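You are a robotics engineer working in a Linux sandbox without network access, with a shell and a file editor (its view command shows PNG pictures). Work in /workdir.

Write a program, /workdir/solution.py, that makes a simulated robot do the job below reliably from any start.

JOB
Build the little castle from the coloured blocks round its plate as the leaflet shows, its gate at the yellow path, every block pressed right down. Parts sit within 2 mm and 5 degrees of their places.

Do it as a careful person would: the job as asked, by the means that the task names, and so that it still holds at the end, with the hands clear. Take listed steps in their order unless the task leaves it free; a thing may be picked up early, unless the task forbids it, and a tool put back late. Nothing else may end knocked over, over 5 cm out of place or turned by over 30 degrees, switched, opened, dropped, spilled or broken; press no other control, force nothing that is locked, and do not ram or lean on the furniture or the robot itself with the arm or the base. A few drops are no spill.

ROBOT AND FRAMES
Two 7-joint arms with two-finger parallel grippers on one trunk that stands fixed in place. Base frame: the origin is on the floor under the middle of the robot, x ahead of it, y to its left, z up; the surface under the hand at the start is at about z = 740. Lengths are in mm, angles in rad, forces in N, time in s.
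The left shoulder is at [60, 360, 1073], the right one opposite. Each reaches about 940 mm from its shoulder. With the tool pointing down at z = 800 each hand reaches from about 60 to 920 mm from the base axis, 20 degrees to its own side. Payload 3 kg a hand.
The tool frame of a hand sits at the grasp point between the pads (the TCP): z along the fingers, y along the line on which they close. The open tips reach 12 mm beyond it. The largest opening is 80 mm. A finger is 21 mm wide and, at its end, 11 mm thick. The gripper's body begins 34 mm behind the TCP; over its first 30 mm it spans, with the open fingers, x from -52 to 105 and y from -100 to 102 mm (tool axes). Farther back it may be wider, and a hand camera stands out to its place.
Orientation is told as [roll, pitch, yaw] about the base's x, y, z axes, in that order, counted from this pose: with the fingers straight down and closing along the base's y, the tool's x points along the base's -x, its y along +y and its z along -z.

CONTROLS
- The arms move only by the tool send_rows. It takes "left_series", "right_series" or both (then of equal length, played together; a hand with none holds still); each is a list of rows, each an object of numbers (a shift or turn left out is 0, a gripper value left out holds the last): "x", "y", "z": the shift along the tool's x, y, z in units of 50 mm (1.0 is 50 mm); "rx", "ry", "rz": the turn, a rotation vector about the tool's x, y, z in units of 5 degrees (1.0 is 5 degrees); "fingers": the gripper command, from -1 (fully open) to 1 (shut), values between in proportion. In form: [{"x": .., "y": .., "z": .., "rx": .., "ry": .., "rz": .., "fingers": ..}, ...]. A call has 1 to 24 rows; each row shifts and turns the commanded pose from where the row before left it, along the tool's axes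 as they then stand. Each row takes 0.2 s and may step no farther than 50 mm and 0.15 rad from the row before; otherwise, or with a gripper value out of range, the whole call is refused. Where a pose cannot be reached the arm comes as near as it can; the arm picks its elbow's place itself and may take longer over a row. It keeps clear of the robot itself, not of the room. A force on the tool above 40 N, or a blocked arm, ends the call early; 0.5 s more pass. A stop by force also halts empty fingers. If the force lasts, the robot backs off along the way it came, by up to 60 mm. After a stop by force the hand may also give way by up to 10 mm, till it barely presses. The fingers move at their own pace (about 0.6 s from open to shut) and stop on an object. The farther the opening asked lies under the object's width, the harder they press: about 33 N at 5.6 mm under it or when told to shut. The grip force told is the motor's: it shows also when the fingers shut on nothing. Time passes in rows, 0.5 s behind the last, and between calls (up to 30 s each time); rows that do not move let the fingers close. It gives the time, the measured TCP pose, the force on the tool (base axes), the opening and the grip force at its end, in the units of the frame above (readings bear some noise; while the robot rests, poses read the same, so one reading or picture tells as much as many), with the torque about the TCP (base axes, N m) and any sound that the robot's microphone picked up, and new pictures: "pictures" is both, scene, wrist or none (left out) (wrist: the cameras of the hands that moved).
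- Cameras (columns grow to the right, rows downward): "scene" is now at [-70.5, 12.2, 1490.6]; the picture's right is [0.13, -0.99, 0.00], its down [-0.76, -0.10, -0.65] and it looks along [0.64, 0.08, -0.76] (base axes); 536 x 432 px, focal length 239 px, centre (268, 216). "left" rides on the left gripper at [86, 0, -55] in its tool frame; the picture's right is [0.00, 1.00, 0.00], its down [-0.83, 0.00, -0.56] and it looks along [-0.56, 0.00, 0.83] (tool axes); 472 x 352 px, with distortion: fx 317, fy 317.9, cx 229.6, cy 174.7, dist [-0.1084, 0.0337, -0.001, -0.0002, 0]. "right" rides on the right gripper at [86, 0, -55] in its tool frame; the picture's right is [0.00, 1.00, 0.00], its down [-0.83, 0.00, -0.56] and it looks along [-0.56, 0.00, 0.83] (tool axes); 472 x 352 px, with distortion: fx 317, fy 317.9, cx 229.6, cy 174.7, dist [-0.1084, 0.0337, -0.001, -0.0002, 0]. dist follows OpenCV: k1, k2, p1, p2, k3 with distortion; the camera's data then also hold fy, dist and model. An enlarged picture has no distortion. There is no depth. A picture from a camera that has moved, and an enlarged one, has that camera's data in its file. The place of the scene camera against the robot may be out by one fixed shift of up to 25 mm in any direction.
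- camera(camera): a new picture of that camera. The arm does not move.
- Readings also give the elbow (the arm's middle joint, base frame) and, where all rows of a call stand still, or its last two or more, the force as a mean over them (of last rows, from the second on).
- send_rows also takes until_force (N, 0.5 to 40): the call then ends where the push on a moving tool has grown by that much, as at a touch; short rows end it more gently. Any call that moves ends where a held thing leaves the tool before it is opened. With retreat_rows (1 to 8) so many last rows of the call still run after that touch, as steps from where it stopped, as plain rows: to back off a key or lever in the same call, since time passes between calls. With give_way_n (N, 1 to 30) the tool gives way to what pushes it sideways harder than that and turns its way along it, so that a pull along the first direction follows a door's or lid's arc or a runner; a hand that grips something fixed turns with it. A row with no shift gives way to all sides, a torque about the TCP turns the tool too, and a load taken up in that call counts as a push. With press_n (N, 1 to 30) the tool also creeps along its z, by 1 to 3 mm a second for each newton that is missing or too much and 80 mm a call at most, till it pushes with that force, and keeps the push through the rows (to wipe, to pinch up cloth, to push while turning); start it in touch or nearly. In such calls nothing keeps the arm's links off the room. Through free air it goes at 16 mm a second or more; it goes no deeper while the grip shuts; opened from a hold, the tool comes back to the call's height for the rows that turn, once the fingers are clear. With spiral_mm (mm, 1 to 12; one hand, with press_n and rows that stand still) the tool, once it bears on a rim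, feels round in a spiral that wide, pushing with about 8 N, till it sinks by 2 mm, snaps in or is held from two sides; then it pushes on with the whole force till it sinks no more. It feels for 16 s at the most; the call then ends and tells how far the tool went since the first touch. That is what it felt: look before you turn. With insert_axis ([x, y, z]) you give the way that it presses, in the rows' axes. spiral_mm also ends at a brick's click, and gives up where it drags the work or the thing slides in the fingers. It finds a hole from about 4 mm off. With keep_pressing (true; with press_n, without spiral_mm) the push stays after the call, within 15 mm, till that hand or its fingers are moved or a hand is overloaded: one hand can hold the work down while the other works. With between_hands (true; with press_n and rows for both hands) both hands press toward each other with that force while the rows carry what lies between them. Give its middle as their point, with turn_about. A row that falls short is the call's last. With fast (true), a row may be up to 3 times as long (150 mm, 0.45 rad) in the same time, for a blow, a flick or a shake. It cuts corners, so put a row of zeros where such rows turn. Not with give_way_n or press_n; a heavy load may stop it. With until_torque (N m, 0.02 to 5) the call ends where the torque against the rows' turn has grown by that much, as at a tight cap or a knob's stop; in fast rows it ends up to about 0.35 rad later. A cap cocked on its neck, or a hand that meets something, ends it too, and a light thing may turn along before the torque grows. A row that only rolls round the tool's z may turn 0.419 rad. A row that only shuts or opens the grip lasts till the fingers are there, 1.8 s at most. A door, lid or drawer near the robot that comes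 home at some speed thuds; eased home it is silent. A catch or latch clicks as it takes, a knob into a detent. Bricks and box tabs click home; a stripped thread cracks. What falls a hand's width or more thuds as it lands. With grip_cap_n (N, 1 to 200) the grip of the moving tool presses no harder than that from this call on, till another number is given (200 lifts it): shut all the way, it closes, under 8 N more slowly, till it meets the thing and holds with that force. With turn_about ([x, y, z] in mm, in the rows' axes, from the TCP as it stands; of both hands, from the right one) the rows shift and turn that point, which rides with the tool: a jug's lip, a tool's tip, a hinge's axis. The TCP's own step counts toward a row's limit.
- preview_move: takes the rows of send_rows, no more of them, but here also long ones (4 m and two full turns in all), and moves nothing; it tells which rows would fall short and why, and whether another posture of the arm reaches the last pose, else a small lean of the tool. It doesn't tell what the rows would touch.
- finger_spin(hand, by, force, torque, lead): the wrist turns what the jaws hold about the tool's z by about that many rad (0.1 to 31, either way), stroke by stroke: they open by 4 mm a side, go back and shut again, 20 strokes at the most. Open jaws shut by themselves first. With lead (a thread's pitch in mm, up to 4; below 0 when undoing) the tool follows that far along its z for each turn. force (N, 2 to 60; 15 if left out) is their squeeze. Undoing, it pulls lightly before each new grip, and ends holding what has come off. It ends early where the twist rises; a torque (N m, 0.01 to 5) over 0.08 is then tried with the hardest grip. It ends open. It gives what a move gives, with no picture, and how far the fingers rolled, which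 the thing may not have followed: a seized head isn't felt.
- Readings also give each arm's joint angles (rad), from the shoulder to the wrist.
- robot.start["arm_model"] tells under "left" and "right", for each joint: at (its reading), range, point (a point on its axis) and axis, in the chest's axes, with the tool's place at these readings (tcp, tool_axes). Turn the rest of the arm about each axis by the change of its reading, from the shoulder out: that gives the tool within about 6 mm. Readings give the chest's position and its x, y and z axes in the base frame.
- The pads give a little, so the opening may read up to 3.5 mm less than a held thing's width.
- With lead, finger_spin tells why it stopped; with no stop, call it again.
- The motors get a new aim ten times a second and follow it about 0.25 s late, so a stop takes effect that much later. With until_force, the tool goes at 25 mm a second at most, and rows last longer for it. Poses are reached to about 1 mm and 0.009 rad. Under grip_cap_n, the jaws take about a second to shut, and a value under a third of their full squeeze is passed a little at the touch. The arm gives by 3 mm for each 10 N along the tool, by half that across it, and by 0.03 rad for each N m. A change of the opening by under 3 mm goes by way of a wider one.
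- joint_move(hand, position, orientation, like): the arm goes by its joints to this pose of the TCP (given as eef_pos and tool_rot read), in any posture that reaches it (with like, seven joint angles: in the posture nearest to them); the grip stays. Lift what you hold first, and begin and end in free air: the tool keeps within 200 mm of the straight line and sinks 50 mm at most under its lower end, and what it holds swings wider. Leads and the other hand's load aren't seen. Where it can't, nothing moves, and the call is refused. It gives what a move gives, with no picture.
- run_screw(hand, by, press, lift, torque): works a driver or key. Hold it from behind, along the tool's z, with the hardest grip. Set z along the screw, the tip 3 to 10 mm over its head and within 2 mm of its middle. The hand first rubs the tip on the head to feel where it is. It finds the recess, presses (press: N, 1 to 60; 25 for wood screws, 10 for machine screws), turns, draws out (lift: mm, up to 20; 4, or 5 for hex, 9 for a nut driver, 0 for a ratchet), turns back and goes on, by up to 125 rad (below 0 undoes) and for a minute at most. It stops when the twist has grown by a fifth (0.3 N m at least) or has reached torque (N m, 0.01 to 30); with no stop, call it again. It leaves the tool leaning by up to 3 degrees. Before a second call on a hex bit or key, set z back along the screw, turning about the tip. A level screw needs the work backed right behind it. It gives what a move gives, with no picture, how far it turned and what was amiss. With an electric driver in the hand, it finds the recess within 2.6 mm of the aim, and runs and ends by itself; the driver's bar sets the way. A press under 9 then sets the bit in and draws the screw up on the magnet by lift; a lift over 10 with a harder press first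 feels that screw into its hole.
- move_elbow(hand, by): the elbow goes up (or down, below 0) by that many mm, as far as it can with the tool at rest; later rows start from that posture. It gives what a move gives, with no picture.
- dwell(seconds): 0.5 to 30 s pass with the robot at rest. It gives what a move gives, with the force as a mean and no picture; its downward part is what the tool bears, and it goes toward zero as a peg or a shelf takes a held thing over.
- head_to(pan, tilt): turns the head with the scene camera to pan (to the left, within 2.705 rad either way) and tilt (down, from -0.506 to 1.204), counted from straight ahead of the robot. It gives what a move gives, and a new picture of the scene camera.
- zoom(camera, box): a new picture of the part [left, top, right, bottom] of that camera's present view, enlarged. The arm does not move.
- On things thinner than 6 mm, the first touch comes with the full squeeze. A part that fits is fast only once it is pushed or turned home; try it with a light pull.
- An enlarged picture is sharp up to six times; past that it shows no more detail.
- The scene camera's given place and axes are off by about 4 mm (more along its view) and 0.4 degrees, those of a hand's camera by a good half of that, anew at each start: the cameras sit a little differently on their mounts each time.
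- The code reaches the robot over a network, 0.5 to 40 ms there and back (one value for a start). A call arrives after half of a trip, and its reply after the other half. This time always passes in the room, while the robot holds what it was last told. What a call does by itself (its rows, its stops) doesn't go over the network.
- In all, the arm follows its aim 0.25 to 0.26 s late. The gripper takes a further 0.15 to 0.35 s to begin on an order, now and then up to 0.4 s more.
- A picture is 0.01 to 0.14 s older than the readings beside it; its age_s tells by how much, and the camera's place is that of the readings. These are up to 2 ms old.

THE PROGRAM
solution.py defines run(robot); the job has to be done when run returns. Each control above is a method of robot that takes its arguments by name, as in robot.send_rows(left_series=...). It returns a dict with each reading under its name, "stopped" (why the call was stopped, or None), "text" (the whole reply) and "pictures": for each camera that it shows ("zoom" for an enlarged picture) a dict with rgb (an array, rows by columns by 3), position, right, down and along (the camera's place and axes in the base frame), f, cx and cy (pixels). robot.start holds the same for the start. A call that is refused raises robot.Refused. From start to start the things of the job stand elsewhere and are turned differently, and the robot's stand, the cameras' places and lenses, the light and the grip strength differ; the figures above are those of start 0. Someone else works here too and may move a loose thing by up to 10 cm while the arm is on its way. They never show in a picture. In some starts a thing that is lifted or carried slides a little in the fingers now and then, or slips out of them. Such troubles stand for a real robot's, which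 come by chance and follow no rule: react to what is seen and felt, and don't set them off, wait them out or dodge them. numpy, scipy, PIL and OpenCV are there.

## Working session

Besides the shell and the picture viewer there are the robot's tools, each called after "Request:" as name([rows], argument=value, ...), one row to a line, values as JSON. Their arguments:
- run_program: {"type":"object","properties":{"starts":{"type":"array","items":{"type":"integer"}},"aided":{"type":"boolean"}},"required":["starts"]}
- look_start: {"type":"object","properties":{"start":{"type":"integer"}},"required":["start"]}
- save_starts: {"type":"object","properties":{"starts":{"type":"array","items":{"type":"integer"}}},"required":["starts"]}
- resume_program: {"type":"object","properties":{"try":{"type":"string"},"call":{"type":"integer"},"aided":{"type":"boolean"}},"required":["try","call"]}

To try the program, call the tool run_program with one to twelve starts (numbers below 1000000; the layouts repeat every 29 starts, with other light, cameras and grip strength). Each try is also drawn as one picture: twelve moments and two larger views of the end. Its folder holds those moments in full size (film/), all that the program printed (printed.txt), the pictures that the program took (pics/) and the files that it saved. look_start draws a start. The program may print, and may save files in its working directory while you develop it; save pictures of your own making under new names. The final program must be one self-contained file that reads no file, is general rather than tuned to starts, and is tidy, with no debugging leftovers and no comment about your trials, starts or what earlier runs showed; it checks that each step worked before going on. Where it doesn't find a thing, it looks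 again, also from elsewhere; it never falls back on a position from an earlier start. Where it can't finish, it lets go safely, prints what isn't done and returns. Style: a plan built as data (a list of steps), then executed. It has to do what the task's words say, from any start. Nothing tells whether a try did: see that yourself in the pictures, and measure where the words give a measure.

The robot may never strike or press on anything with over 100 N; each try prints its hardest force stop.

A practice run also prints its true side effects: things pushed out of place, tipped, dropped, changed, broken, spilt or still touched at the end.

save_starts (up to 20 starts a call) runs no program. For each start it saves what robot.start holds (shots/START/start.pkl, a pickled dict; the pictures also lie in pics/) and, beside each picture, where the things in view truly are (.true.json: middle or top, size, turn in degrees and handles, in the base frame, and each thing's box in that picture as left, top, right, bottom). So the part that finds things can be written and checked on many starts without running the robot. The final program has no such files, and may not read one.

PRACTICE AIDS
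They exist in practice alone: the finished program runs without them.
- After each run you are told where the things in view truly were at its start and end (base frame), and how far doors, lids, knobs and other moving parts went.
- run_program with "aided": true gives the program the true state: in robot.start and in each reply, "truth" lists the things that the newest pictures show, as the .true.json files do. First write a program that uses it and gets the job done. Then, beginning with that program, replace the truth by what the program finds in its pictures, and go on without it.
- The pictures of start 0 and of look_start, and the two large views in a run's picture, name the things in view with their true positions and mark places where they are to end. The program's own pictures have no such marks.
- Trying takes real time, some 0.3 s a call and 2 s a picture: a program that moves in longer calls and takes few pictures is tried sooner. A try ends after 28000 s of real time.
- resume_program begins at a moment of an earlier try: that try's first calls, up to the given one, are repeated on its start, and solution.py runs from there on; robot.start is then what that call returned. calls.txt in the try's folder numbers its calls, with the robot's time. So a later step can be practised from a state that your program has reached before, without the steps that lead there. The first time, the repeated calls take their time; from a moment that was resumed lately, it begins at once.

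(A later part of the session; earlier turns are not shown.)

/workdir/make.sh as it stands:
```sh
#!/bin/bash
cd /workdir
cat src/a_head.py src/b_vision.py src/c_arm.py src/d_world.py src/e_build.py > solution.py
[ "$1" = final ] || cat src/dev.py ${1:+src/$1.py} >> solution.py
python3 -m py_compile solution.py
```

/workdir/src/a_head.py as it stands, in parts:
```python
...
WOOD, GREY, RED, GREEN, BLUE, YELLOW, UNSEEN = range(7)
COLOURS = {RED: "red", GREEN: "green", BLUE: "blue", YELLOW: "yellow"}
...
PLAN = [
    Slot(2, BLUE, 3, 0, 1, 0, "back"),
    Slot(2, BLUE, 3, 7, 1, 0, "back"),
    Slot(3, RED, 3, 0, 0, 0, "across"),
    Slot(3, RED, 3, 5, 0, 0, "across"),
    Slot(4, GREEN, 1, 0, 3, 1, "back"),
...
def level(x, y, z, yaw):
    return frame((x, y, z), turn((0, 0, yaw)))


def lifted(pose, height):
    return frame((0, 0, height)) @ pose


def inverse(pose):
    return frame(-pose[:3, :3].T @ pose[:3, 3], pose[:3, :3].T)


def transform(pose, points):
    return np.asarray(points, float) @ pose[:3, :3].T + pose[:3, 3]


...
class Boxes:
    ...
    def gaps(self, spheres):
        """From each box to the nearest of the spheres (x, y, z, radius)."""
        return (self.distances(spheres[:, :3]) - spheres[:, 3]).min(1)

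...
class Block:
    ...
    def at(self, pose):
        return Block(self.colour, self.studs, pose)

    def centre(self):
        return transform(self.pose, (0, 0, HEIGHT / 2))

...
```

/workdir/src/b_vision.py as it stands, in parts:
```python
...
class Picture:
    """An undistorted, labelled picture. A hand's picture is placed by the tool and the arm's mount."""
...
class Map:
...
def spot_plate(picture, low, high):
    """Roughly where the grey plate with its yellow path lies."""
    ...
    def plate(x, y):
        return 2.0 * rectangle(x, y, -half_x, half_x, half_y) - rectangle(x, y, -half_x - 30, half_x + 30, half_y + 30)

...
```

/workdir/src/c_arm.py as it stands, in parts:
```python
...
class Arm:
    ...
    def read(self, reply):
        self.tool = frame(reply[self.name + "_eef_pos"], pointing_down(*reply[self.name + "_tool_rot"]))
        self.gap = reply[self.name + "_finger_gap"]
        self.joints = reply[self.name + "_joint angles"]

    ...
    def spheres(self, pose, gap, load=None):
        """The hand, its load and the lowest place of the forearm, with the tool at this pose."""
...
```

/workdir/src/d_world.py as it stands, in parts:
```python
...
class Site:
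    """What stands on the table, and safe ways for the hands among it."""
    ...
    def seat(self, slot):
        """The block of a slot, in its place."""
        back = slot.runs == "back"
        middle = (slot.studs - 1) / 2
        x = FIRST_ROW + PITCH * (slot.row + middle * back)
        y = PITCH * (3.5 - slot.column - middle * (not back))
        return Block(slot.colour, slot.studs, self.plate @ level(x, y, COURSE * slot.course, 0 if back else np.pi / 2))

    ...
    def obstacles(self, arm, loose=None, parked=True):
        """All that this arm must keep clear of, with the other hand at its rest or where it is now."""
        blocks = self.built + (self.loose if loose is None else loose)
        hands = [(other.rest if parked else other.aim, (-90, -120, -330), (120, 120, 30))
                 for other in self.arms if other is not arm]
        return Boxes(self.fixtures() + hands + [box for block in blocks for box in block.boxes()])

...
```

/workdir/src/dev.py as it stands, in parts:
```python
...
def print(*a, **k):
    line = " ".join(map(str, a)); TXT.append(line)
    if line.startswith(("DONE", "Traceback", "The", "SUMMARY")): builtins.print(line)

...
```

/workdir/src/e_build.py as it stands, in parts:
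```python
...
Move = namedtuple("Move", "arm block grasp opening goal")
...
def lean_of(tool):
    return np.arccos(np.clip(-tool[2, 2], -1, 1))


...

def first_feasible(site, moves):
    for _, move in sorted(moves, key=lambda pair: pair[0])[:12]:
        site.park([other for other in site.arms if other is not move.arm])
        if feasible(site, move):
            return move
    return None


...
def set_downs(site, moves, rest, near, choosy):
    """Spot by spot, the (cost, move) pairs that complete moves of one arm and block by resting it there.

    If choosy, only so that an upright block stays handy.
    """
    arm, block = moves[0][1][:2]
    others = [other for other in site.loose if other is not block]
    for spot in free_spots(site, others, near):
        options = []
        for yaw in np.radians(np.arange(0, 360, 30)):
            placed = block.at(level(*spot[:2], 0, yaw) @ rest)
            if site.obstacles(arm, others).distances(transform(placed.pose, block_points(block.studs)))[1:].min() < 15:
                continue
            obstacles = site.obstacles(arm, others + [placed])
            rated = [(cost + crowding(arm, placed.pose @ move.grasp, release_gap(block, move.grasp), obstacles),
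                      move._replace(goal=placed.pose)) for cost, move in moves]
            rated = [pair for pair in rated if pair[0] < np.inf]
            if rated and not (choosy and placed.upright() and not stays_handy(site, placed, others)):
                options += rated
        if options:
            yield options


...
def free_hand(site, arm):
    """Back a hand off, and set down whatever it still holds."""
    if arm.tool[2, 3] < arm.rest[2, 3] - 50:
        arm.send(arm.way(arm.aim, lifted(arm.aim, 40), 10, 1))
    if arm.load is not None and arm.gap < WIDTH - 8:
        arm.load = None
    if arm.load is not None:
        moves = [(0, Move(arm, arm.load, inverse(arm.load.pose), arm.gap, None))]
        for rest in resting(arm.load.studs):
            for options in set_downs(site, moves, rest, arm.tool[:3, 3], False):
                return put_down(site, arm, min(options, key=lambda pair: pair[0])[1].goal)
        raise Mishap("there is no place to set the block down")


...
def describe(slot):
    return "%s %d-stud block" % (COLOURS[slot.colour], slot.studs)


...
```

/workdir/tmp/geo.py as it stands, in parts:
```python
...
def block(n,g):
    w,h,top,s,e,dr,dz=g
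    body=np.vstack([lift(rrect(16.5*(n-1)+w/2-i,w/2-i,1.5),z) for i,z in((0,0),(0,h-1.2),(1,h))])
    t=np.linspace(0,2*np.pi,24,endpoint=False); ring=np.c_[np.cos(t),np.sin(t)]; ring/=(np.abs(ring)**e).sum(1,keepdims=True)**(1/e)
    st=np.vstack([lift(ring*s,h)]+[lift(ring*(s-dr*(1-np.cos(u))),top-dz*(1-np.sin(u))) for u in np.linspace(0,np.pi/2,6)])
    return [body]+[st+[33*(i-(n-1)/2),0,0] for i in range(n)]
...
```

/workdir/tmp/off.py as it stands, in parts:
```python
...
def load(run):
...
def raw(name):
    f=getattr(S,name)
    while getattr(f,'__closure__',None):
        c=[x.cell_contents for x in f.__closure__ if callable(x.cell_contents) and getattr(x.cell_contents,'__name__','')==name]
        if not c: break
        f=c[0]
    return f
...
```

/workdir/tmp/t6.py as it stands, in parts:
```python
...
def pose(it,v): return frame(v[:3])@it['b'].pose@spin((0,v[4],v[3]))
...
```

```bash
cd /workdir/tmp; python3 - <<'E'
import json
for n in (0,11,3):
  for t in json.load(open(f'/workdir/shots/{n}/pics/000_scene.true.json'))['things']:
    if 'stud' not in t['name']: print(n,t)
for n in range(20): print(n,len(json.load(open(f'/workdir/shots/{n}/pics/000_scene.true.json'))['things']),end='; ')
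E
```

```text
0 16; 1 16; 2 16; 3 16; 4 16; 5 16; 6 16; 7 16; 8 16; 9 16; 10 16; 11 16; 12 16; 13 16; 14 16; 15 16; 16 16; 17 16; 18 16; 19 16; 
```

```bash
cd /workdir/tmp; cat > plan.py <<'E'
from off import *
import sys, json
ORDER=[(BLUE,3),(BLUE,3),(RED,3),(RED,3),(YELLOW,2),(YELLOW,2),(GREEN,1),(GREEN,1),(GREEN,2),(GREEN,2),(RED,4),(BLUE,2),(BLUE,2),(YELLOW,1),(YELLOW,1),(YELLOW,2),(RED,1)]
class Rb:
    Refused=KeyError
    def __init__(s,n): s.start=pickle.load(open(f'/workdir/shots/{n}/start.pkl','rb'))
    def preview_move(s,**k): return {'text':''}
def make(n):
    r=Rb(n); site=Site(r)
    th=json.load(open(f'/workdir/shots/{n}/pics/000_scene.true.json'))['things']
    site.loose=[Block(c,k,level(*t['centre'][:2],740,np.radians(t['yaw']))) for (c,k),t in zip(ORDER,th)]
    p=spot_plate(Picture(r.start['pictures']['scene']),(200,-700),(950,700))
    if p is None: return None
    x=round((p[0,3]-488.3)/50)*50+488.3; y=round((p[1,3]+10)/50)*50-10
    site.plate=level(x,y,749,0); site.leaflet=level(x+312,y,742,0); site.rough=p
    site.ground=[b.centre()[:2] for b in site.loose]
    for a in site.arms: a.aim=a.tool=a.rest
    site.park=lambda arms:[setattr(a,'aim',a.rest) for a in arms]
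    return site
def mingap(site,m):
    ob=site.obstacles(m.arm); pose=m.block.pose@m.grasp
    g=np.min([ob.gaps(m.arm.spheres(lifted(pose,h),m.opening)) for h in (0,15,40)],0)
    return g.min()
if __name__=='__main__':
  for n in map(int,sys.argv[1].split(',')):
    site=make(n)
    if site is None: print(n,'no plate'); continue
    out=[]; t0=time.time(); gaps=[]
    for slot in PLAN[:-1]:
        for k in range(6):
            t=time.time()
            try:
                m=raw('rescue')(site); tag='rescue'
                m,final=(m,False) if m else raw('choose_move')(site,site.seat(slot))
            except Mishap as e:
                out.append(f'FAIL {describe(slot)} {e}'); m=None; break
            g=mingap(site,m); gaps.append(g)
            site.loose.remove(m.block); m.arm.aim=lifted(m.goal@m.grasp,75)
            if final: site.built.append(m.block.at(m.goal)); break
            site.loose.append(m.block.at(m.goal))
            out.append(f"{slot.step}:{COLOURS[m.block.colour]}{m.block.studs}@{transform(inverse(site.plate),m.block.centre())[:2].round()} lean {np.degrees(lean_of(m.block.pose@m.grasp)):.0f} gap {g:.0f} {time.time()-t:.0f}s")
        if m is None: break
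    print(n,site.plate[:2,3],site.rough[:2,3],f'{time.time()-t0:.0f}s gaps',np.sort(gaps)[:4].round(1),' | '.join(out),flush=True)
E
(OMP_NUM_THREADS=1 OPENBLAS_NUM_THREADS=1 python3 plan.py 0,1,2,3,4,5,6,7,8,9 > p1.txt 2>&1 &  OMP_NUM_THREADS=1 OPENBLAS_NUM_THREADS=1 python3 plan.py 10,11,12,13,14,15,16,17,18,19 > p2.txt 2>&1; wait); cat p1.txt p2.txt
```

```text
Traceback (most recent call last):
  File "/workdir/tmp/plan.py", line 33, in <module>
    m=raw('rescue')(site); tag='rescue'
  File "/workdir/solution.py", line 1175, in rescue
    move = relay(site, block, resting(block.studs)[:1])
  File "/workdir/solution.py", line 1161, in relay
    moves += [(cost, Move(arm, block, grasp, opening, None))] * (cost < np.inf)
             ~~~~~~~~~~~~~~~~~~~~~~~~~~~~~~~~~~~~~~~~~~~~~~~~~^~~~~~~~~~~~~~~~~
TypeError: can't multiply sequence by non-int of type 'numpy.bool'
Traceback (most recent call last):
  File "/workdir/tmp/plan.py", line 33, in <module>
    m=raw('rescue')(site); tag='rescue'
  File "/workdir/solution.py", line 1175, in rescue
    move = relay(site, block, resting(block.studs)[:1])
  File "/workdir/solution.py", line 1161, in relay
    moves += [(cost, Move(arm, block, grasp, opening, None))] * (cost < np.inf)
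             ~~~~~~~~~~~~~~~~~~~~~~~~~~~~~~~~~~~~~~~~~~~~~~~~~^~~~~~~~~~~~~~~~~
TypeError: can't multiply sequence by non-int of type 'numpy.bool'
```

```bash
cd /workdir; python3 - <<'E'
s=open('src/e_build.py').read()
s=s.replace('''                moves += [(cost, Move(arm, block, grasp, opening, None))] * (cost < np.inf)
        moves = sorted(moves, key=lambda pair: pair[0])[:20]
''','''                moves.append((cost, Move(arm, block, grasp, opening, None)))
        moves = cheapest(moves, 20)
''')
s=s.replace('''def first_feasible(site, moves):
    for _, move in sorted(moves, key=lambda pair: pair[0])[:12]:''','''def cheapest(moves, count):
    return sorted((pair for pair in moves if pair[0] < np.inf), key=lambda pair: pair[0])[:count]


def first_feasible(site, moves):
    for _, move in cheapest(moves, 12):''')
s=s.replace('''            rated = [pair for pair in rated if pair[0] < np.inf]
''','''            rated = cheapest(rated, 12)
''')
s=s.replace("min(options, key=lambda pair: pair[0])[1].goal","cheapest(options, 1)[0][1].goal")
open('src/e_build.py','w').write(s)
E
./make.sh; cd tmp; export OMP_NUM_THREADS=1 OPENBLAS_NUM_THREADS=1; (python3 plan.py 0,1,2,3,4,5,6,7,8,9 > p1.txt 2>&1 & python3 plan.py 10,11,12,13,14,15,16,17,18,19 > p2.txt 2>&1; wait); cat p1.txt p2.txt
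```

```text
Still running in the background as job /tmp/bash_jobs.1000/58af69714fff (pid 3211).
```

```bash
cd /workdir/tmp; cat p1.txt p2.txt
```

```text
0 [488.3  40. ] [496.  28.] 66s gaps [ 3.   7.4  8.9 10.1] 2:blue2@[141. 113.] lean 0 gap 10 17s | 2:yellow1@[ 120. -136.] lean 7 gap 10 17s | 8:yellow2@[255.  63.] lean 0 gap 7 11s
1 [488.3 -10. ] [492.   0.] 48s gaps [ 5.4 10.5 10.5 11. ] 2:yellow2@[157. 159.] lean 0 gap 10 13s | 2:yellow1@[ 121. -118.] lean 0 gap 10 10s
2 [488.3 -60. ] [508. -64.] 28s gaps [ 3.   3.   9.2 11. ] 
3 [ 488.3 -160. ] [ 476. -172.] 49s gaps [ 2.   7.3 10.5 11. ] 2:yellow2@[156. 102.] lean 0 gap 10 18s
4 [588.3 -60. ] [592. -76.] 29s gaps [ 6.9  7.2  7.4 10.5] 2:blue2@[138. 137.] lean 0 gap 10 10s | 8:yellow2@[241. 111.] lean 15 gap 7 3s
5 [ 438.3 -160. ] [ 440. -140.] 61s gaps [ 7.   8.8  9.9 10.5] 2:yellow2@[ -61. -213.] lean 0 gap 10 12s | 2:yellow2@[146. 107.] lean 0 gap 10 14s | 2:yellow1@[ 101. -167.] lean 0 gap 10 12s
6 [488.3 -10. ] [508. -12.] 23s gaps [ 8.2  9.2 10.4 11. ] 
7 [ 488.3 -160. ] [ 500. -172.] 55s gaps [10.5 10.5 10.5 11. ] 2:yellow2@[ -57. -212.] lean 0 gap 10 10s | 2:yellow2@[135.  95.] lean 0 gap 10 11s | 2:yellow1@[ 114. -107.] lean 0 gap 10 10s
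8 [ 488.3 -160. ] [ 488. -172.] 54s gaps [ 7.4 10.5 10.5 11. ] 2:blue2@[-113.  148.] lean 0 gap 10 12s | 2:blue2@[117. -99.] lean 0 gap 7 12s | 2:yellow1@[-37. 191.] lean 0 gap 10 15s
9 [ 538.3 -110. ] [ 544. -124.] 48s gaps [ 7.4 10.5 11.  11. ] 2:yellow1@[ -18. -194.] lean 0 gap 10 14s | 8:yellow2@[256.  46.] lean 15 gap 7 8s
10 [ 588.3 -110. ] [600. -96.] 29s gaps [2.4 4.8 5.4 8. ] 2:yellow2@[ -93. -167.] lean 0 gap 10 14s
11 [588.3 -60. ] [608. -52.] 46s gaps [4.5 7.4 8.3 8.7] 2:blue2@[ 14. 192.] lean 0 gap 10 12s | 2:yellow1@[  14. -179.] lean 0 gap 10 10s | 4:green1@[232. -52.] lean 8 gap 8 5s | 4:yellow2@[257.  23.] lean 22 gap 5 4s | 8:yellow2@[323. 318.] lean 30 gap 7 3s
12 [588.3 -60. ] [572. -56.] 31s gaps [2.4 3.  6.9 7.4] 2:yellow2@[111. 148.] lean 0 gap 7 11s | 8:yellow2@[271. 291.] lean 30 gap 10 5s
13 [ 488.3 -110. ] [484. -88.] 22s gaps [ 8.  10.3 11.  11. ] 
14 [ 538.3 -110. ] [ 556. -108.] 45s gaps [ 7.4  7.9 10.5 11. ] 2:yellow1@[ 123. -126.] lean 0 gap 10 13s | 8:yellow2@[256.  65.] lean 23 gap 7 9s
15 [638.3 -10. ] [616. -16.] 202s gaps [10.5 10.5 11.  11. ] 2:yellow2@[142.  78.] lean 0 gap 10 10s | 2:yellow1@[  48. -193.] lean 0 gap 10 23s | FAIL blue 2-stud block the hands can't get at the block
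16 [538.3 -60. ] [544. -56.] 27s gaps [7.4 7.7 8.8 9.4] 8:yellow2@[263. 241.] lean 8 gap 7 9s
17 [588.3 -60. ] [572. -64.] 43s gaps [ 5.4  7.4  7.4 10.5] 2:yellow2@[119. 126.] lean 0 gap 10 12s | 2:blue2@[ 39. 195.] lean 0 gap 7 13s | 8:yellow2@[311. 327.] lean 30 gap 7 4s
18 [438.3 -60. ] [452. -64.] 63s gaps [ 5.3  7.8  8.3 10.1] 2:yellow2@[ -93. -174.] lean 8 gap 8 12s | 2:blue2@[ 26. 197.] lean 0 gap 10 19s | 5:green2@[ -99. -382.] lean 8 gap 10 6s
19 [ 588.3 -110. ] [ 600. -124.] 44s gaps [ 4.1  5.6  9.1 10.1] 2:green1@[  8. 186.] lean 7 gap 10 14s | 8:yellow2@[225.  57.] lean 15 gap 9 6s
```

Request:
run_program(starts=[0,11,1,2,3,5,8,10,12,15,17,18], aided=true)

```text
start 0: the program ran to its end; ended at 1253 s after 620 calls; force stops 0; side effects: none; picture: runs/016_start0/film.png
truly, at the start (base frame, mm): three-stud castle block middle [720.0, 294.0, 769.0], turned -69.0 degrees; three-stud castle block middle [706.0, -397.0, 769.0], turned 137.0 degrees; three-stud castle block middle [505.0, -219.0, 769.0], turned -98.0 degrees; three-stud castle block middle [449.0, 474.0, 769.0], turned 31.0 degrees; two-stud castle block middle [443.0, -200.0, 769.0], turned -94.0 degrees; two-stud castle block middle [743.0, 103.0, 769.0], turned -98.0 degrees; one-stud castle block middle [464.0, 248.0, 769.0], turned -79.0 degrees; one-stud castle block middle [702.0, -70.0, 769.0], turned 105.0 degrees; two-stud castle block middle [591.0, 336.0, 769.0], turned -80.0 degrees; two-stud castle block middle [402.0, -301.0, 769.0], turned 46.0 degrees; four-stud castle block middle [729.0, -185.0, 769.0], turned -67.0 degrees; two-stud castle block middle [629.0, 153.0, 769.0], turned -93.0 degrees; two-stud castle block middle [629.0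, 31.0, 769.0], turned -86.0 degrees; one-stud castle block middle [608.0, -96.0, 769.0], turned -109.0 degrees; one-stud castle block middle [383.0, 314.0, 769.0], turned -134.0 degrees; two-stud castle block middle [672.0, 460.0, 769.0], turned -75.0 degrees
truly, at the end (base frame, mm): three-stud castle block middle [516.0, -75.0, 778.0], turned -180.0 degrees; three-stud castle block middle [451.0, -42.0, 778.0], turned -90.0 degrees; three-stud castle block middle [451.0, 123.0, 778.0], turned -90.0 degrees; two-stud castle block middle [467.0, -75.0, 818.0], turned 180.0 degrees; two-stud castle block middle [451.0, 40.0, 898.0], turned -90.0 degrees; one-stud castle block middle [549.0, 156.0, 818.0], turned 0.0 degrees; one-stud castle block middle [549.0, -75.0, 818.0], turned -180.0 degrees; two-stud castle block middle [451.0, 106.0, 818.0], turned -90.0 degrees; two-stud castle block middle [451.0, -26.0, 818.0], turned 90.0 degrees; four-stud castle block middle [451.0, 40.0, 858.0], turned -90.0 degrees; two-stud castle block middle [451.0, 139.0, 858.0], turned 90.0 degrees; two-stud castle block middle [451.0, -59.0, 858.0], turned -90.0 degrees; one-stud castle block middle [451.0, -75.0, 898.0], turned 0.0 degrees; one-stud castle block middle [451.0, 155.0, 898.0], turned -180.0 degrees; two-stud castle block middle [467.0, 155.0, 818.0], turned 0.0 degrees; one-stud castle block middle [451.0, 155.0, 938.0], turned -90.0 degrees
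SUMMARY mishaps 2, not done 0
DONE calls 620 sim 1253 s real 1856 s cpu 181 s

start 11: the program ran to its end; ended at 1235 s after 624 calls; force stops 0; side effects: none; picture: runs/016_start11/film.png
truly, at the start (base frame, mm): three-stud castle block middle [731.0, 173.0, 769.0], turned -79.0 degrees; three-stud castle block middle [716.0, -501.0, 769.0], turned 78.0 degrees; three-stud castle block middle [748.0, -179.0, 769.0], turned -114.0 degrees; three-stud castle block middle [676.0, 352.0, 769.0], turned 21.0 degrees; two-stud castle block middle [558.0, -316.0, 769.0], turned -70.0 degrees; two-stud castle block middle [845.0, -37.0, 769.0], turned -107.0 degrees; one-stud castle block middle [532.0, 154.0, 769.0], turned -72.0 degrees; one-stud castle block middle [820.0, -112.0, 769.0], turned 23.0 degrees; two-stud castle block middle [652.0, 222.0, 769.0], turned 90.0 degrees; two-stud castle block middle [597.0, -453.0, 769.0], turned -42.0 degrees; four-stud castle block middle [807.0, -312.0, 769.0], turned -117.0 degrees; two-stud castle block middle [602.0, 132.0, 769.0], turned -65.0 degrees; two-stud castle block middle [750.0, -32.0, 769.0], turned -58.0 degrees; one-stud castle block middle [602.0, -239.0, 769.0], turned -114.0 degrees; one-stud castle block middle [528.0, 309.0, 769.0], turned -113.0 degrees; two-stud castle block middle [911.0, 258.0, 769.0], turned -132.0 degrees
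truly, at the end (base frame, mm): three-stud castle block middle [617.0, -175.0, 778.0], turned 0.0 degrees; three-stud castle block middle [551.0, -142.0, 778.0], turned -90.0 degrees; three-stud castle block middle [550.0, 23.0, 778.0], turned 90.0 degrees; two-stud castle block middle [567.0, 56.0, 818.0], turned 0.0 degrees; two-stud castle block middle [567.0, -175.0, 818.0], turned 0.0 degrees; one-stud castle block middle [650.0, -175.0, 818.0], turned 90.0 degrees; two-stud castle block middle [550.0, 6.0, 818.0], turned 90.0 degrees; two-stud castle block middle [551.0, -126.0, 818.0], turned -90.0 degrees; four-stud castle block middle [551.0, -60.0, 858.0], turned -90.0 degrees; two-stud castle block middle [550.0, 39.0, 858.0], turned 90.0 degrees; two-stud castle block middle [551.0, -159.0, 858.0], turned -90.0 degrees; one-stud castle block middle [551.0, -175.0, 898.0], turned -90.0 degrees; one-stud castle block middle [550.0, 56.0, 898.0], turned -90.0 degrees; two-stud castle block middle [551.0, -60.0, 898.0], turned -90.0 degrees; one-stud castle block middle [550.0, 56.0, 938.0], turned -180.0 degrees
SUMMARY mishaps 2, not done 0
DONE calls 624 sim 1235 s real 1914 s cpu 149 s

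start 1: the program ran to its end; ended at 1030 s after 524 calls; force stops 0; side effects: none; picture: runs/016_start1/film.png
truly, at the start (base frame, mm): three-stud castle block middle [695.0, 253.0, 769.0], turned -25.0 degrees; three-stud castle block middle [604.0, -381.0, 769.0], turned -28.0 degrees; three-stud castle block middle [534.0, -248.0, 769.0], turned -85.0 degrees; three-stud castle block middle [540.0, 345.0, 769.0], turned -4.0 degrees; two-stud castle block middle [380.0, -258.0, 769.0], turned -77.0 degrees; two-stud castle block middle [645.0, 149.0, 769.0], turned -78.0 degrees; one-stud castle block middle [377.0, 187.0, 769.0], turned -79.0 degrees; one-stud castle block middle [699.0, -95.0, 769.0], turned -30.0 degrees; two-stud castle block middle [556.0, 275.0, 769.0], turned -97.0 degrees; two-stud castle block middle [431.0, -400.0, 769.0], turned -8.0 degrees; four-stud castle block middle [732.0, -217.0, 769.0], turned -69.0 degrees; two-stud castle block middle [487.0, 220.0, 769.0], turned -72.0 degrees; two-stud castle block middle [652.0, 2.0, 769.0], turned -56.0 degrees; one-stud castle block middle [609.0, -128.0, 769.0], turned -94.0 degrees; one-stud castle block middle [374.0, 347.0, 769.0], turned 20.0 degrees; two-stud castle block middle [703.0, 395.0, 769.0], turned -96.0 degrees
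truly, at the end (base frame, mm): three-stud castle block middle [516.0, -125.0, 778.0], turned 0.0 degrees; three-stud castle block middle [451.0, -92.0, 778.0], turned -90.0 degrees; three-stud castle block middle [451.0, 73.0, 778.0], turned 90.0 degrees; two-stud castle block middle [467.0, -125.0, 818.0], turned 0.0 degrees; two-stud castle block middle [451.0, -10.0, 898.0], turned -90.0 degrees; one-stud castle block middle [549.0, 106.0, 818.0], turned -90.0 degrees; one-stud castle block middle [550.0, -125.0, 818.0], turned 0.0 degrees; two-stud castle block middle [451.0, 56.0, 818.0], turned -90.0 degrees; two-stud castle block middle [451.0, -76.0, 818.0], turned 90.0 degrees; four-stud castle block middle [451.0, -10.0, 858.0], turned -90.0 degrees; two-stud castle block middle [451.0, 89.0, 858.0], turned -90.0 degrees; two-stud castle block middle [451.0, -109.0, 858.0], turned -90.0 degrees; one-stud castle block middle [451.0, -125.0, 898.0], turned 180.0 degrees; one-stud castle block middle [451.0, 105.0, 898.0], turned 0.0 degrees; two-stud castle block middle [467.0, 105.0, 818.0], turned -180.0 degrees; one-stud castle block middle [450.0, 105.0, 938.0], turned -90.0 degrees
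SUMMARY mishaps 0, not done 0
DONE calls 524 sim 1030 s real 1576 s cpu 114 s

start 2: the program ran to its end; ended at 920 s after 478 calls; force stops 0; side effects: none; picture: runs/016_start2/film.png
truly, at the start (base frame, mm): three-stud castle block middle [685.0, 178.0, 769.0], turned -88.0 degrees; three-stud castle block middle [688.0, -521.0, 769.0], turned 110.0 degrees; three-stud castle block middle [530.0, -284.0, 769.0], turned -83.0 degrees; three-stud castle block middle [467.0, 355.0, 769.0], turned 1.0 degrees; two-stud castle block middle [371.0, -318.0, 769.0], turned -82.0 degrees; two-stud castle block middle [678.0, 33.0, 769.0], turned -108.0 degrees; one-stud castle block middle [425.0, 198.0, 769.0], turned -82.0 degrees; one-stud castle block middle [608.0, -199.0, 769.0], turned -131.0 degrees; two-stud castle block middle [622.0, 186.0, 769.0], turned -111.0 degrees; two-stud castle block middle [498.0, -452.0, 769.0], turned -28.0 degrees; four-stud castle block middle [679.0, -301.0, 769.0], turned -95.0 degrees; two-stud castle block middle [540.0, 152.0, 769.0], turned -56.0 degrees; two-stud castle block middle [650.0, -69.0, 769.0], turned -71.0 degrees; one-stud castle block middle [622.0, -286.0, 769.0], turned -96.0 degrees; one-stud castle block middle [544.0, 283.0, 769.0], turned -25.0 degrees; two-stud castle block middle [642.0, 305.0, 769.0], turned -113.0 degrees
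truly, at the end (base frame, mm): three-stud castle block middle [516.0, -175.0, 778.0], turned -180.0 degrees; three-stud castle block middle [451.0, -142.0, 778.0], turned -90.0 degrees; three-stud castle block middle [451.0, 23.0, 778.0], turned -90.0 degrees; two-stud castle block middle [467.0, -175.0, 818.0], turned 0.0 degrees; two-stud castle block middle [451.0, -60.0, 898.0], turned -90.0 degrees; one-stud castle block middle [549.0, -175.0, 818.0], turned -90.0 degrees; two-stud castle block middle [451.0, 6.0, 818.0], turned -90.0 degrees; two-stud castle block middle [451.0, -126.0, 818.0], turned -90.0 degrees; four-stud castle block middle [451.0, -60.0, 858.0], turned -90.0 degrees; two-stud castle block middle [451.0, 39.0, 858.0], turned -90.0 degrees; two-stud castle block middle [451.0, -159.0, 858.0], turned -90.0 degrees; one-stud castle block middle [451.0, -175.0, 898.0], turned -90.0 degrees; one-stud castle block middle [451.0, 56.0, 898.0], turned 0.0 degrees; two-stud castle block middle [467.0, 56.0, 818.0], turned -180.0 degrees; one-stud castle block middle [451.0, 56.0, 938.0], turned -90.0 degrees
SUMMARY mishaps 0, not done 0
DONE calls 478 sim 920 s real 1361 s cpu 79 s

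start 3: the program ran to its end; ended at 2282 s after 1162 calls; force stops 0; side effects: none; picture: runs/016_start3/film.png
truly, at the start (base frame, mm): three-stud castle block middle [724.0, 76.0, 769.0], turned -157.0 degrees; three-stud castle block middle [633.0, -613.0, 769.0], turned 36.0 degrees; three-stud castle block middle [514.0, -384.0, 769.0], turned -113.0 degrees; three-stud castle block middle [535.0, 256.0, 769.0], turned 37.0 degrees; two-stud castle block middle [438.0, -415.0, 769.0], turned -73.0 degrees; two-stud castle block middle [644.0, -58.0, 769.0], turned -88.0 degrees; one-stud castle block middle [487.0, 11.0, 769.0], turned -62.0 degrees; one-stud castle block middle [615.0, -200.0, 769.0], turned 74.0 degrees; two-stud castle block middle [584.0, 83.0, 769.0], turned -106.0 degrees; two-stud castle block middle [517.0, -487.0, 769.0], turned -58.0 degrees; four-stud castle block middle [663.0, -451.0, 769.0], turned -89.0 degrees; two-stud castle block middle [490.0, 88.0, 769.0], turned -109.0 degrees; two-stud castle block middle [681.0, -168.0, 769.0], turned -89.0 degrees; one-stud castle block middle [598.0, -352.0, 769.0], turned -102.0 degrees; one-stud castle block middle [371.0, 115.0, 769.0], turned -90.0 degrees; two-stud castle block middle [660.0, 192.0, 769.0], turned -116.0 degrees
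truly, at the end (base frame, mm): three-stud castle block middle [517.0, -45.0, 778.0], turned 180.0 degrees; three-stud castle block middle [517.0, -275.0, 778.0], turned 0.0 degrees; three-stud castle block middle [511.0, 208.0, 769.0], turned -90.0 degrees; three-stud castle block middle [451.0, -78.0, 778.0], turned 90.0 degrees; two-stud castle block middle [438.0, -415.0, 769.0], turned -73.0 degrees; two-stud castle block middle [652.0, -54.0, 769.0], turned -180.0 degrees; one-stud castle block middle [412.0, 47.0, 769.0], turned 179.0 degrees; one-stud castle block middle [615.0, -200.0, 769.0], turned 74.0 degrees; two-stud castle block middle [584.0, 83.0, 769.0], turned -106.0 degrees; two-stud castle block middle [517.0, -487.0, 769.0], turned -58.0 degrees; four-stud castle block middle [663.0, -451.0, 769.0], turned -89.0 degrees; two-stud castle block middle [490.0, 88.0, 769.0], turned -109.0 degrees; two-stud castle block middle [653.0, -275.0, 769.0], turned 30.0 degrees; one-stud castle block middle [598.0, -352.0, 769.0], turned -102.0 degrees; one-stud castle block middle [371.0, 115.0, 769.0], turned -90.0 degrees; two-stud castle block middle [660.0, 192.0, 769.0], turned -116.0 degrees
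SUMMARY mishaps 14, not done 15
DONE calls 1162 sim 2282 s real 2823 s cpu 633 s

start 5: the program ran to its end; ended at 1056 s after 550 calls; force stops 0; side effects: none; picture: runs/016_start5/film.png
truly, at the start (base frame, mm): three-stud castle block middle [587.0, 85.0, 769.0], turned -105.0 degrees; three-stud castle block middle [694.0, -545.0, 769.0], turned 138.0 degrees; three-stud castle block middle [463.0, -368.0, 769.0], turned -100.0 degrees; three-stud castle block middle [448.0, 228.0, 769.0], turned -11.0 degrees; two-stud castle block middle [377.0, -373.0, 769.0], turned -58.0 degrees; two-stud castle block middle [584.0, -53.0, 769.0], turned -87.0 degrees; one-stud castle block middle [358.0, 53.0, 769.0], turned -77.0 degrees; one-stud castle block middle [624.0, -277.0, 769.0], turned -99.0 degrees; two-stud castle block middle [506.0, 108.0, 769.0], turned -72.0 degrees; two-stud castle block middle [389.0, -505.0, 769.0], turned -62.0 degrees; four-stud castle block middle [610.0, -383.0, 769.0], turned -83.0 degrees; two-stud castle block middle [435.0, 92.0, 769.0], turned -83.0 degrees; two-stud castle block middle [582.0, -176.0, 769.0], turned -88.0 degrees; one-stud castle block middle [539.0, -327.0, 769.0], turned -79.0 degrees; one-stud castle block middle [348.0, 144.0, 769.0], turned -134.0 degrees; two-stud castle block middle [601.0, 191.0, 769.0], turned -128.0 degrees
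truly, at the end (base frame, mm): three-stud castle block middle [467.0, -275.0, 778.0], turned -180.0 degrees; three-stud castle block middle [401.0, -242.0, 778.0], turned -90.0 degrees; three-stud castle block middle [401.0, -77.0, 778.0], turned -90.0 degrees; two-stud castle block middle [417.0, -275.0, 818.0], turned -180.0 degrees; two-stud castle block middle [401.0, -160.0, 898.0], turned -90.0 degrees; one-stud castle block middle [500.0, -275.0, 818.0], turned -90.0 degrees; two-stud castle block middle [401.0, -94.0, 818.0], turned -90.0 degrees; two-stud castle block middle [401.0, -226.0, 818.0], turned -90.0 degrees; four-stud castle block middle [401.0, -160.0, 858.0], turned -90.0 degrees; two-stud castle block middle [401.0, -61.0, 858.0], turned -90.0 degrees; two-stud castle block middle [401.0, -259.0, 858.0], turned -90.0 degrees; one-stud castle block middle [401.0, -275.0, 898.0], turned -90.0 degrees; one-stud castle block middle [401.0, -44.0, 898.0], turned -90.0 degrees; two-stud castle block middle [417.0, -44.0, 818.0], turned -180.0 degrees; one-stud castle block middle [401.0, -44.0, 938.0], turned 0.0 degrees
SUMMARY mishaps 1, not done 0
DONE calls 550 sim 1056 s real 1684 s cpu 136 s

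start 8: the program ran to its end; ended at 1420 s after 718 calls; force stops 0; side effects: none; picture: runs/016_start8/film.png
truly, at the start (base frame, mm): three-stud castle block middle [663.0, 111.0, 769.0], turned -74.0 degrees; three-stud castle block middle [563.0, -650.0, 769.0], turned -42.0 degrees; three-stud castle block middle [515.0, -391.0, 769.0], turned -87.0 degrees; three-stud castle block middle [530.0, 204.0, 769.0], turned 0.0 degrees; two-stud castle block middle [407.0, -345.0, 769.0], turned -110.0 degrees; two-stud castle block middle [693.0, -76.0, 769.0], turned -99.0 degrees; one-stud castle block middle [500.0, 90.0, 769.0], turned -57.0 degrees; one-stud castle block middle [623.0, -166.0, 769.0], turned -82.0 degrees; two-stud castle block middle [575.0, 53.0, 769.0], turned -75.0 degrees; two-stud castle block middle [465.0, -531.0, 769.0], turned -32.0 degrees; four-stud castle block middle [678.0, -437.0, 769.0], turned -75.0 degrees; two-stud castle block middle [375.0, -12.0, 769.0], turned -96.0 degrees; two-stud castle block middle [605.0, -259.0, 769.0], turned -101.0 degrees; one-stud castle block middle [702.0, -290.0, 769.0], turned -87.0 degrees; one-stud castle block middle [451.0, 31.0, 769.0], turned -113.0 degrees; two-stud castle block middle [651.0, 269.0, 769.0], turned -111.0 degrees
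truly, at the end (base frame, mm): three-stud castle block middle [517.0, -44.0, 778.0], turned 0.0 degrees; three-stud castle block middle [517.0, -275.0, 778.0], turned 0.0 degrees; three-stud castle block middle [451.0, -242.0, 778.0], turned -90.0 degrees; three-stud castle block middle [451.0, -77.0, 778.0], turned 90.0 degrees; two-stud castle block middle [467.0, -275.0, 818.0], turned -180.0 degrees; two-stud castle block middle [693.0, -76.0, 769.0], turned -99.0 degrees; one-stud castle block middle [549.0, -45.0, 818.0], turned -90.0 degrees; one-stud castle block middle [550.0, -275.0, 818.0], turned -180.0 degrees; two-stud castle block middle [451.0, -94.0, 818.0], turned -90.0 degrees; two-stud castle block middle [451.0, -226.0, 818.0], turned 90.0 degrees; four-stud castle block middle [451.0, -160.0, 858.0], turned -90.0 degrees; two-stud castle block middle [636.0, -9.0, 769.0], turned -90.0 degrees; two-stud castle block middle [451.0, -61.0, 858.0], turned 90.0 degrees; one-stud castle block middle [702.0, -290.0, 769.0], turned -87.0 degrees; one-stud castle block middle [557.0, 130.0, 769.0], turned -119.0 degrees; two-stud castle block middle [467.0, -44.0, 818.0], turned 180.0 degrees
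SUMMARY mishaps 12, not done 5
DONE calls 718 sim 1418 s real 1925 s cpu 248 s

start 10: the program ran to its end; ended at 1427 s after 772 calls; force stops 0; side effects: none; picture: runs/016_start10/film.png
truly, at the start (base frame, mm): three-stud castle block middle [704.0, 37.0, 769.0], turned -84.0 degrees; three-stud castle block middle [696.0, -569.0, 769.0], turned 99.0 degrees; three-stud castle block middle [629.0, -322.0, 769.0], turned -89.0 degrees; three-stud castle block middle [579.0, 293.0, 769.0], turned 8.0 degrees; two-stud castle block middle [495.0, -277.0, 769.0], turned -27.0 degrees; two-stud castle block middle [806.0, 82.0, 769.0], turned 179.0 degrees; one-stud castle block middle [562.0, 73.0, 769.0], turned -46.0 degrees; one-stud castle block middle [822.0, -275.0, 769.0], turned 85.0 degrees; two-stud castle block middle [679.0, 185.0, 769.0], turned -95.0 degrees; two-stud castle block middle [531.0, -405.0, 769.0], turned 8.0 degrees; four-stud castle block middle [760.0, -246.0, 769.0], turned -80.0 degrees; two-stud castle block middle [603.0, 150.0, 769.0], turned -84.0 degrees; two-stud castle block middle [794.0, -86.0, 769.0], turned -112.0 degrees; one-stud castle block middle [691.0, -287.0, 769.0], turned -98.0 degrees; one-stud castle block middle [499.0, 221.0, 769.0], turned 20.0 degrees; two-stud castle block middle [724.0, 317.0, 769.0], turned -73.0 degrees
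truly, at the end (base frame, mm): three-stud castle block middle [616.0, 5.0, 778.0], turned 0.0 degrees; three-stud castle block middle [617.0, -225.0, 778.0], turned 180.0 degrees; three-stud castle block middle [551.0, -192.0, 778.0], turned 90.0 degrees; three-stud castle block middle [551.0, -28.0, 778.0], turned -90.0 degrees; two-stud castle block middle [567.0, -225.0, 818.0], turned -180.0 degrees; two-stud castle block middle [551.0, -110.0, 898.0], turned 90.0 degrees; one-stud castle block middle [649.0, 5.0, 818.0], turned 0.0 degrees; one-stud castle block middle [650.0, -225.0, 818.0], turned 90.0 degrees; two-stud castle block middle [551.0, -44.0, 818.0], turned -90.0 degrees; two-stud castle block middle [551.0, -176.0, 818.0], turned 90.0 degrees; four-stud castle block middle [551.0, -110.0, 858.0], turned -90.0 degrees; two-stud castle block middle [551.0, -11.0, 858.0], turned -90.0 degrees; two-stud castle block middle [551.0, -209.0, 858.0], turned -90.0 degrees; one-stud castle block middle [691.0, -287.0, 769.0], turned -98.0 degrees; one-stud castle block middle [551.0, 5.0, 898.0], turned 0.0 degrees; two-stud castle block middle [567.0, 5.0, 818.0], turned 0.0 degrees
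SUMMARY mishaps 13, not done 2
DONE calls 772 sim 1427 s real 1989 s cpu 179 s

start 12: the program ran to its end; ended at 965 s after 497 calls; force stops 0; side effects: none; picture: runs/016_start12/film.png
truly, at the start (base frame, mm): three-stud castle block middle [728.0, 214.0, 769.0], turned -85.0 degrees; three-stud castle block middle [779.0, -474.0, 769.0], turned -116.0 degrees; three-stud castle block middle [623.0, -268.0, 769.0], turned -104.0 degrees; three-stud castle block middle [623.0, 357.0, 769.0], turned 13.0 degrees; two-stud castle block middle [519.0, -329.0, 769.0], turned -39.0 degrees; two-stud castle block middle [699.0, 88.0, 769.0], turned -89.0 degrees; one-stud castle block middle [516.0, 206.0, 769.0], turned -66.0 degrees; one-stud castle block middle [773.0, -101.0, 769.0], turned -70.0 degrees; two-stud castle block middle [753.0, 93.0, 769.0], turned -100.0 degrees; two-stud castle block middle [568.0, -431.0, 769.0], turned -23.0 degrees; four-stud castle block middle [835.0, -265.0, 769.0], turned -70.0 degrees; two-stud castle block middle [586.0, 217.0, 769.0], turned -80.0 degrees; two-stud castle block middle [708.0, -57.0, 769.0], turned -71.0 degrees; one-stud castle block middle [690.0, -274.0, 769.0], turned -96.0 degrees; one-stud castle block middle [659.0, 286.0, 769.0], turned 5.0 degrees; two-stud castle block middle [859.0, 231.0, 769.0], turned 20.0 degrees
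truly, at the end (base frame, mm): three-stud castle block middle [616.0, -175.0, 778.0], turned -180.0 degrees; three-stud castle block middle [551.0, -142.0, 778.0], turned -90.0 degrees; three-stud castle block middle [551.0, 23.0, 778.0], turned 90.0 degrees; two-stud castle block middle [567.0, -175.0, 818.0], turned 0.0 degrees; two-stud castle block middle [567.0, 55.0, 818.0], turned 0.0 degrees; one-stud castle block middle [649.0, -175.0, 818.0], turned -90.0 degrees; two-stud castle block middle [551.0, 6.0, 818.0], turned -90.0 degrees; two-stud castle block middle [551.0, -126.0, 818.0], turned 90.0 degrees; four-stud castle block middle [551.0, -60.0, 858.0], turned -90.0 degrees; two-stud castle block middle [551.0, 39.0, 858.0], turned -90.0 degrees; two-stud castle block middle [551.0, -159.0, 858.0], turned -90.0 degrees; one-stud castle block middle [551.0, -175.0, 898.0], turned -90.0 degrees; one-stud castle block middle [551.0, 56.0, 898.0], turned 0.0 degrees; two-stud castle block middle [551.0, -60.0, 898.0], turned -90.0 degrees; one-stud castle block middle [551.0, 56.0, 938.0], turned -90.0 degrees
SUMMARY mishaps 0, not done 0
DONE calls 497 sim 965 s real 1511 s cpu 95 s

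start 15: the program ran to its end; ended at 999 s after 500 calls; force stops 0; side effects: none; picture: runs/016_start15/film.png
truly, at the start (base frame, mm): three-stud castle block middle [751.0, 263.0, 769.0], turned -82.0 degrees; three-stud castle block middle [606.0, -506.0, 769.0], turned -151.0 degrees; three-stud castle block middle [631.0, -244.0, 769.0], turned -88.0 degrees; three-stud castle block middle [639.0, 414.0, 769.0], turned -5.0 degrees; two-stud castle block middle [533.0, -235.0, 769.0], turned 121.0 degrees; two-stud castle block middle [780.0, 68.0, 769.0], turned -98.0 degrees; one-stud castle block middle [480.0, 189.0, 769.0], turned 140.0 degrees; one-stud castle block middle [775.0, -150.0, 769.0], turned 5.0 degrees; two-stud castle block middle [653.0, 196.0, 769.0], turned -78.0 degrees; two-stud castle block middle [581.0, -356.0, 769.0], turned -27.0 degrees; four-stud castle block middle [756.0, -285.0, 769.0], turned -82.0 degrees; two-stud castle block middle [575.0, 234.0, 769.0], turned -69.0 degrees; two-stud castle block middle [712.0, -95.0, 769.0], turned -74.0 degrees; one-stud castle block middle [686.0, -203.0, 769.0], turned -79.0 degrees; one-stud castle block middle [558.0, 344.0, 769.0], turned -7.0 degrees; two-stud castle block middle [745.0, 366.0, 769.0], turned 9.0 degrees
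truly, at the end (base frame, mm): three-stud castle block middle [617.0, -125.0, 778.0], turned -180.0 degrees; three-stud castle block middle [551.0, -92.0, 778.0], turned 90.0 degrees; three-stud castle block middle [550.0, 73.0, 778.0], turned -90.0 degrees; two-stud castle block middle [567.0, -125.0, 818.0], turned -180.0 degrees; two-stud castle block middle [551.0, -10.0, 898.0], turned -90.0 degrees; one-stud castle block middle [650.0, -125.0, 818.0], turned 90.0 degrees; two-stud castle block middle [550.0, 56.0, 818.0], turned -90.0 degrees; two-stud castle block middle [551.0, -76.0, 818.0], turned -90.0 degrees; four-stud castle block middle [551.0, -10.0, 858.0], turned -90.0 degrees; two-stud castle block middle [550.0, 89.0, 858.0], turned -90.0 degrees; two-stud castle block middle [551.0, -109.0, 858.0], turned -90.0 degrees; one-stud castle block middle [551.0, -125.0, 898.0], turned -90.0 degrees; one-stud castle block middle [550.0, 106.0, 898.0], turned 0.0 degrees; two-stud castle block middle [567.0, 106.0, 818.0], turned 0.0 degrees; one-stud castle block middle [550.0, 106.0, 938.0], turned -90.0 degrees
SUMMARY mishaps 0, not done 0
DONE calls 500 sim 999 s real 1612 s cpu 103 s

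start 17: the program ran to its end; ended at 1078 s after 546 calls; force stops 0; side effects: none; picture: runs/016_start17/film.png
truly, at the start (base frame, mm): three-stud castle block middle [781.0, 179.0, 769.0], turned -57.0 degrees; three-stud castle block middle [782.0, -435.0, 769.0], turned 116.0 degrees; three-stud castle block middle [612.0, -275.0, 769.0], turned -87.0 degrees; three-stud castle block middle [674.0, 318.0, 769.0], turned 34.0 degrees; two-stud castle block middle [491.0, -327.0, 769.0], turned -62.0 degrees; two-stud castle block middle [707.0, 66.0, 769.0], turned -102.0 degrees; one-stud castle block middle [566.0, 130.0, 769.0], turned -45.0 degrees; one-stud castle block middle [726.0, -186.0, 769.0], turned 121.0 degrees; two-stud castle block middle [689.0, 200.0, 769.0], turned -93.0 degrees; two-stud castle block middle [523.0, -433.0, 769.0], turned 81.0 degrees; four-stud castle block middle [798.0, -276.0, 769.0], turned -77.0 degrees; two-stud castle block middle [627.0, 135.0, 769.0], turned -85.0 degrees; two-stud castle block middle [721.0, -43.0, 769.0], turned -88.0 degrees; one-stud castle block middle [700.0, -262.0, 769.0], turned -81.0 degrees; one-stud castle block middle [514.0, 287.0, 769.0], turned -92.0 degrees; two-stud castle block middle [899.0, 267.0, 769.0], turned -114.0 degrees
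truly, at the end (base frame, mm): three-stud castle block middle [617.0, -175.0, 778.0], turned -180.0 degrees; three-stud castle block middle [551.0, -142.0, 778.0], turned -90.0 degrees; three-stud castle block middle [550.0, 23.0, 778.0], turned 90.0 degrees; two-stud castle block middle [567.0, -175.0, 818.0], turned 0.0 degrees; two-stud castle block middle [567.0, 56.0, 818.0], turned 0.0 degrees; one-stud castle block middle [650.0, -175.0, 818.0], turned -180.0 degrees; two-stud castle block middle [551.0, 6.0, 818.0], turned -90.0 degrees; two-stud castle block middle [551.0, -126.0, 818.0], turned 90.0 degrees; four-stud castle block middle [551.0, -60.0, 858.0], turned -90.0 degrees; two-stud castle block middle [550.0, 39.0, 858.0], turned -90.0 degrees; two-stud castle block middle [551.0, -159.0, 858.0], turned -90.0 degrees; one-stud castle block middle [551.0, -175.0, 898.0], turned -90.0 degrees; one-stud castle block middle [550.0, 56.0, 898.0], turned -90.0 degrees; two-stud castle block middle [551.0, -60.0, 898.0], turned -90.0 degrees; one-stud castle block middle [550.0, 56.0, 938.0], turned -90.0 degrees
SUMMARY mishaps 0, not done 0
DONE calls 546 sim 1078 s real 1665 s cpu 132 s

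start 18: the program ran to its end; ended at 1250 s after 645 calls; force stops 0; side effects: none; picture: runs/016_start18/film.png
truly, at the start (base frame, mm): three-stud castle block middle [624.0, 211.0, 769.0], turned -64.0 degrees; three-stud castle block middle [448.0, -500.0, 769.0], turned -31.0 degrees; three-stud castle block middle [450.0, -261.0, 769.0], turned -93.0 degrees; three-stud castle block middle [492.0, 309.0, 769.0], turned 16.0 degrees; two-stud castle block middle [345.0, -234.0, 769.0], turned -3.0 degrees; two-stud castle block middle [547.0, 107.0, 769.0], turned -86.0 degrees; one-stud castle block middle [335.0, 181.0, 769.0], turned -76.0 degrees; one-stud castle block middle [620.0, -145.0, 769.0], turned -97.0 degrees; two-stud castle block middle [512.0, 227.0, 769.0], turned -86.0 degrees; two-stud castle block middle [339.0, -442.0, 769.0], turned -32.0 degrees; four-stud castle block middle [646.0, -268.0, 769.0], turned -112.0 degrees; two-stud castle block middle [464.0, 137.0, 769.0], turned -81.0 degrees; two-stud castle block middle [637.0, -52.0, 769.0], turned -114.0 degrees; one-stud castle block middle [574.0, -256.0, 769.0], turned -89.0 degrees; one-stud castle block middle [346.0, 283.0, 769.0], turned -136.0 degrees; two-stud castle block middle [612.0, 358.0, 769.0], turned -88.0 degrees
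truly, at the end (base frame, mm): three-stud castle block middle [466.0, 56.0, 778.0], turned 0.0 degrees; three-stud castle block middle [467.0, -175.0, 778.0], turned 0.0 degrees; three-stud castle block middle [401.0, -142.0, 778.0], turned -90.0 degrees; three-stud castle block middle [400.0, 23.0, 778.0], turned -90.0 degrees; two-stud castle block middle [417.0, -175.0, 818.0], turned 0.0 degrees; two-stud castle block middle [401.0, -60.0, 898.0], turned -90.0 degrees; one-stud castle block middle [499.0, 56.0, 818.0], turned -90.0 degrees; one-stud castle block middle [500.0, -175.0, 818.0], turned -180.0 degrees; two-stud castle block middle [401.0, 6.0, 818.0], turned -90.0 degrees; two-stud castle block middle [401.0, -126.0, 818.0], turned 90.0 degrees; four-stud castle block middle [401.0, -60.0, 858.0], turned -90.0 degrees; two-stud castle block middle [400.0, 39.0, 858.0], turned -90.0 degrees; two-stud castle block middle [401.0, -159.0, 858.0], turned -90.0 degrees; one-stud castle block middle [401.0, -175.0, 898.0], turned -90.0 degrees; one-stud castle block middle [400.0, 56.0, 898.0], turned -180.0 degrees; two-stud castle block middle [417.0, 56.0, 818.0], turned 0.0 degrees
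SUMMARY mishaps 4, not done 0
DONE calls 645 sim 1250 s real 1850 s cpu 178 s
```

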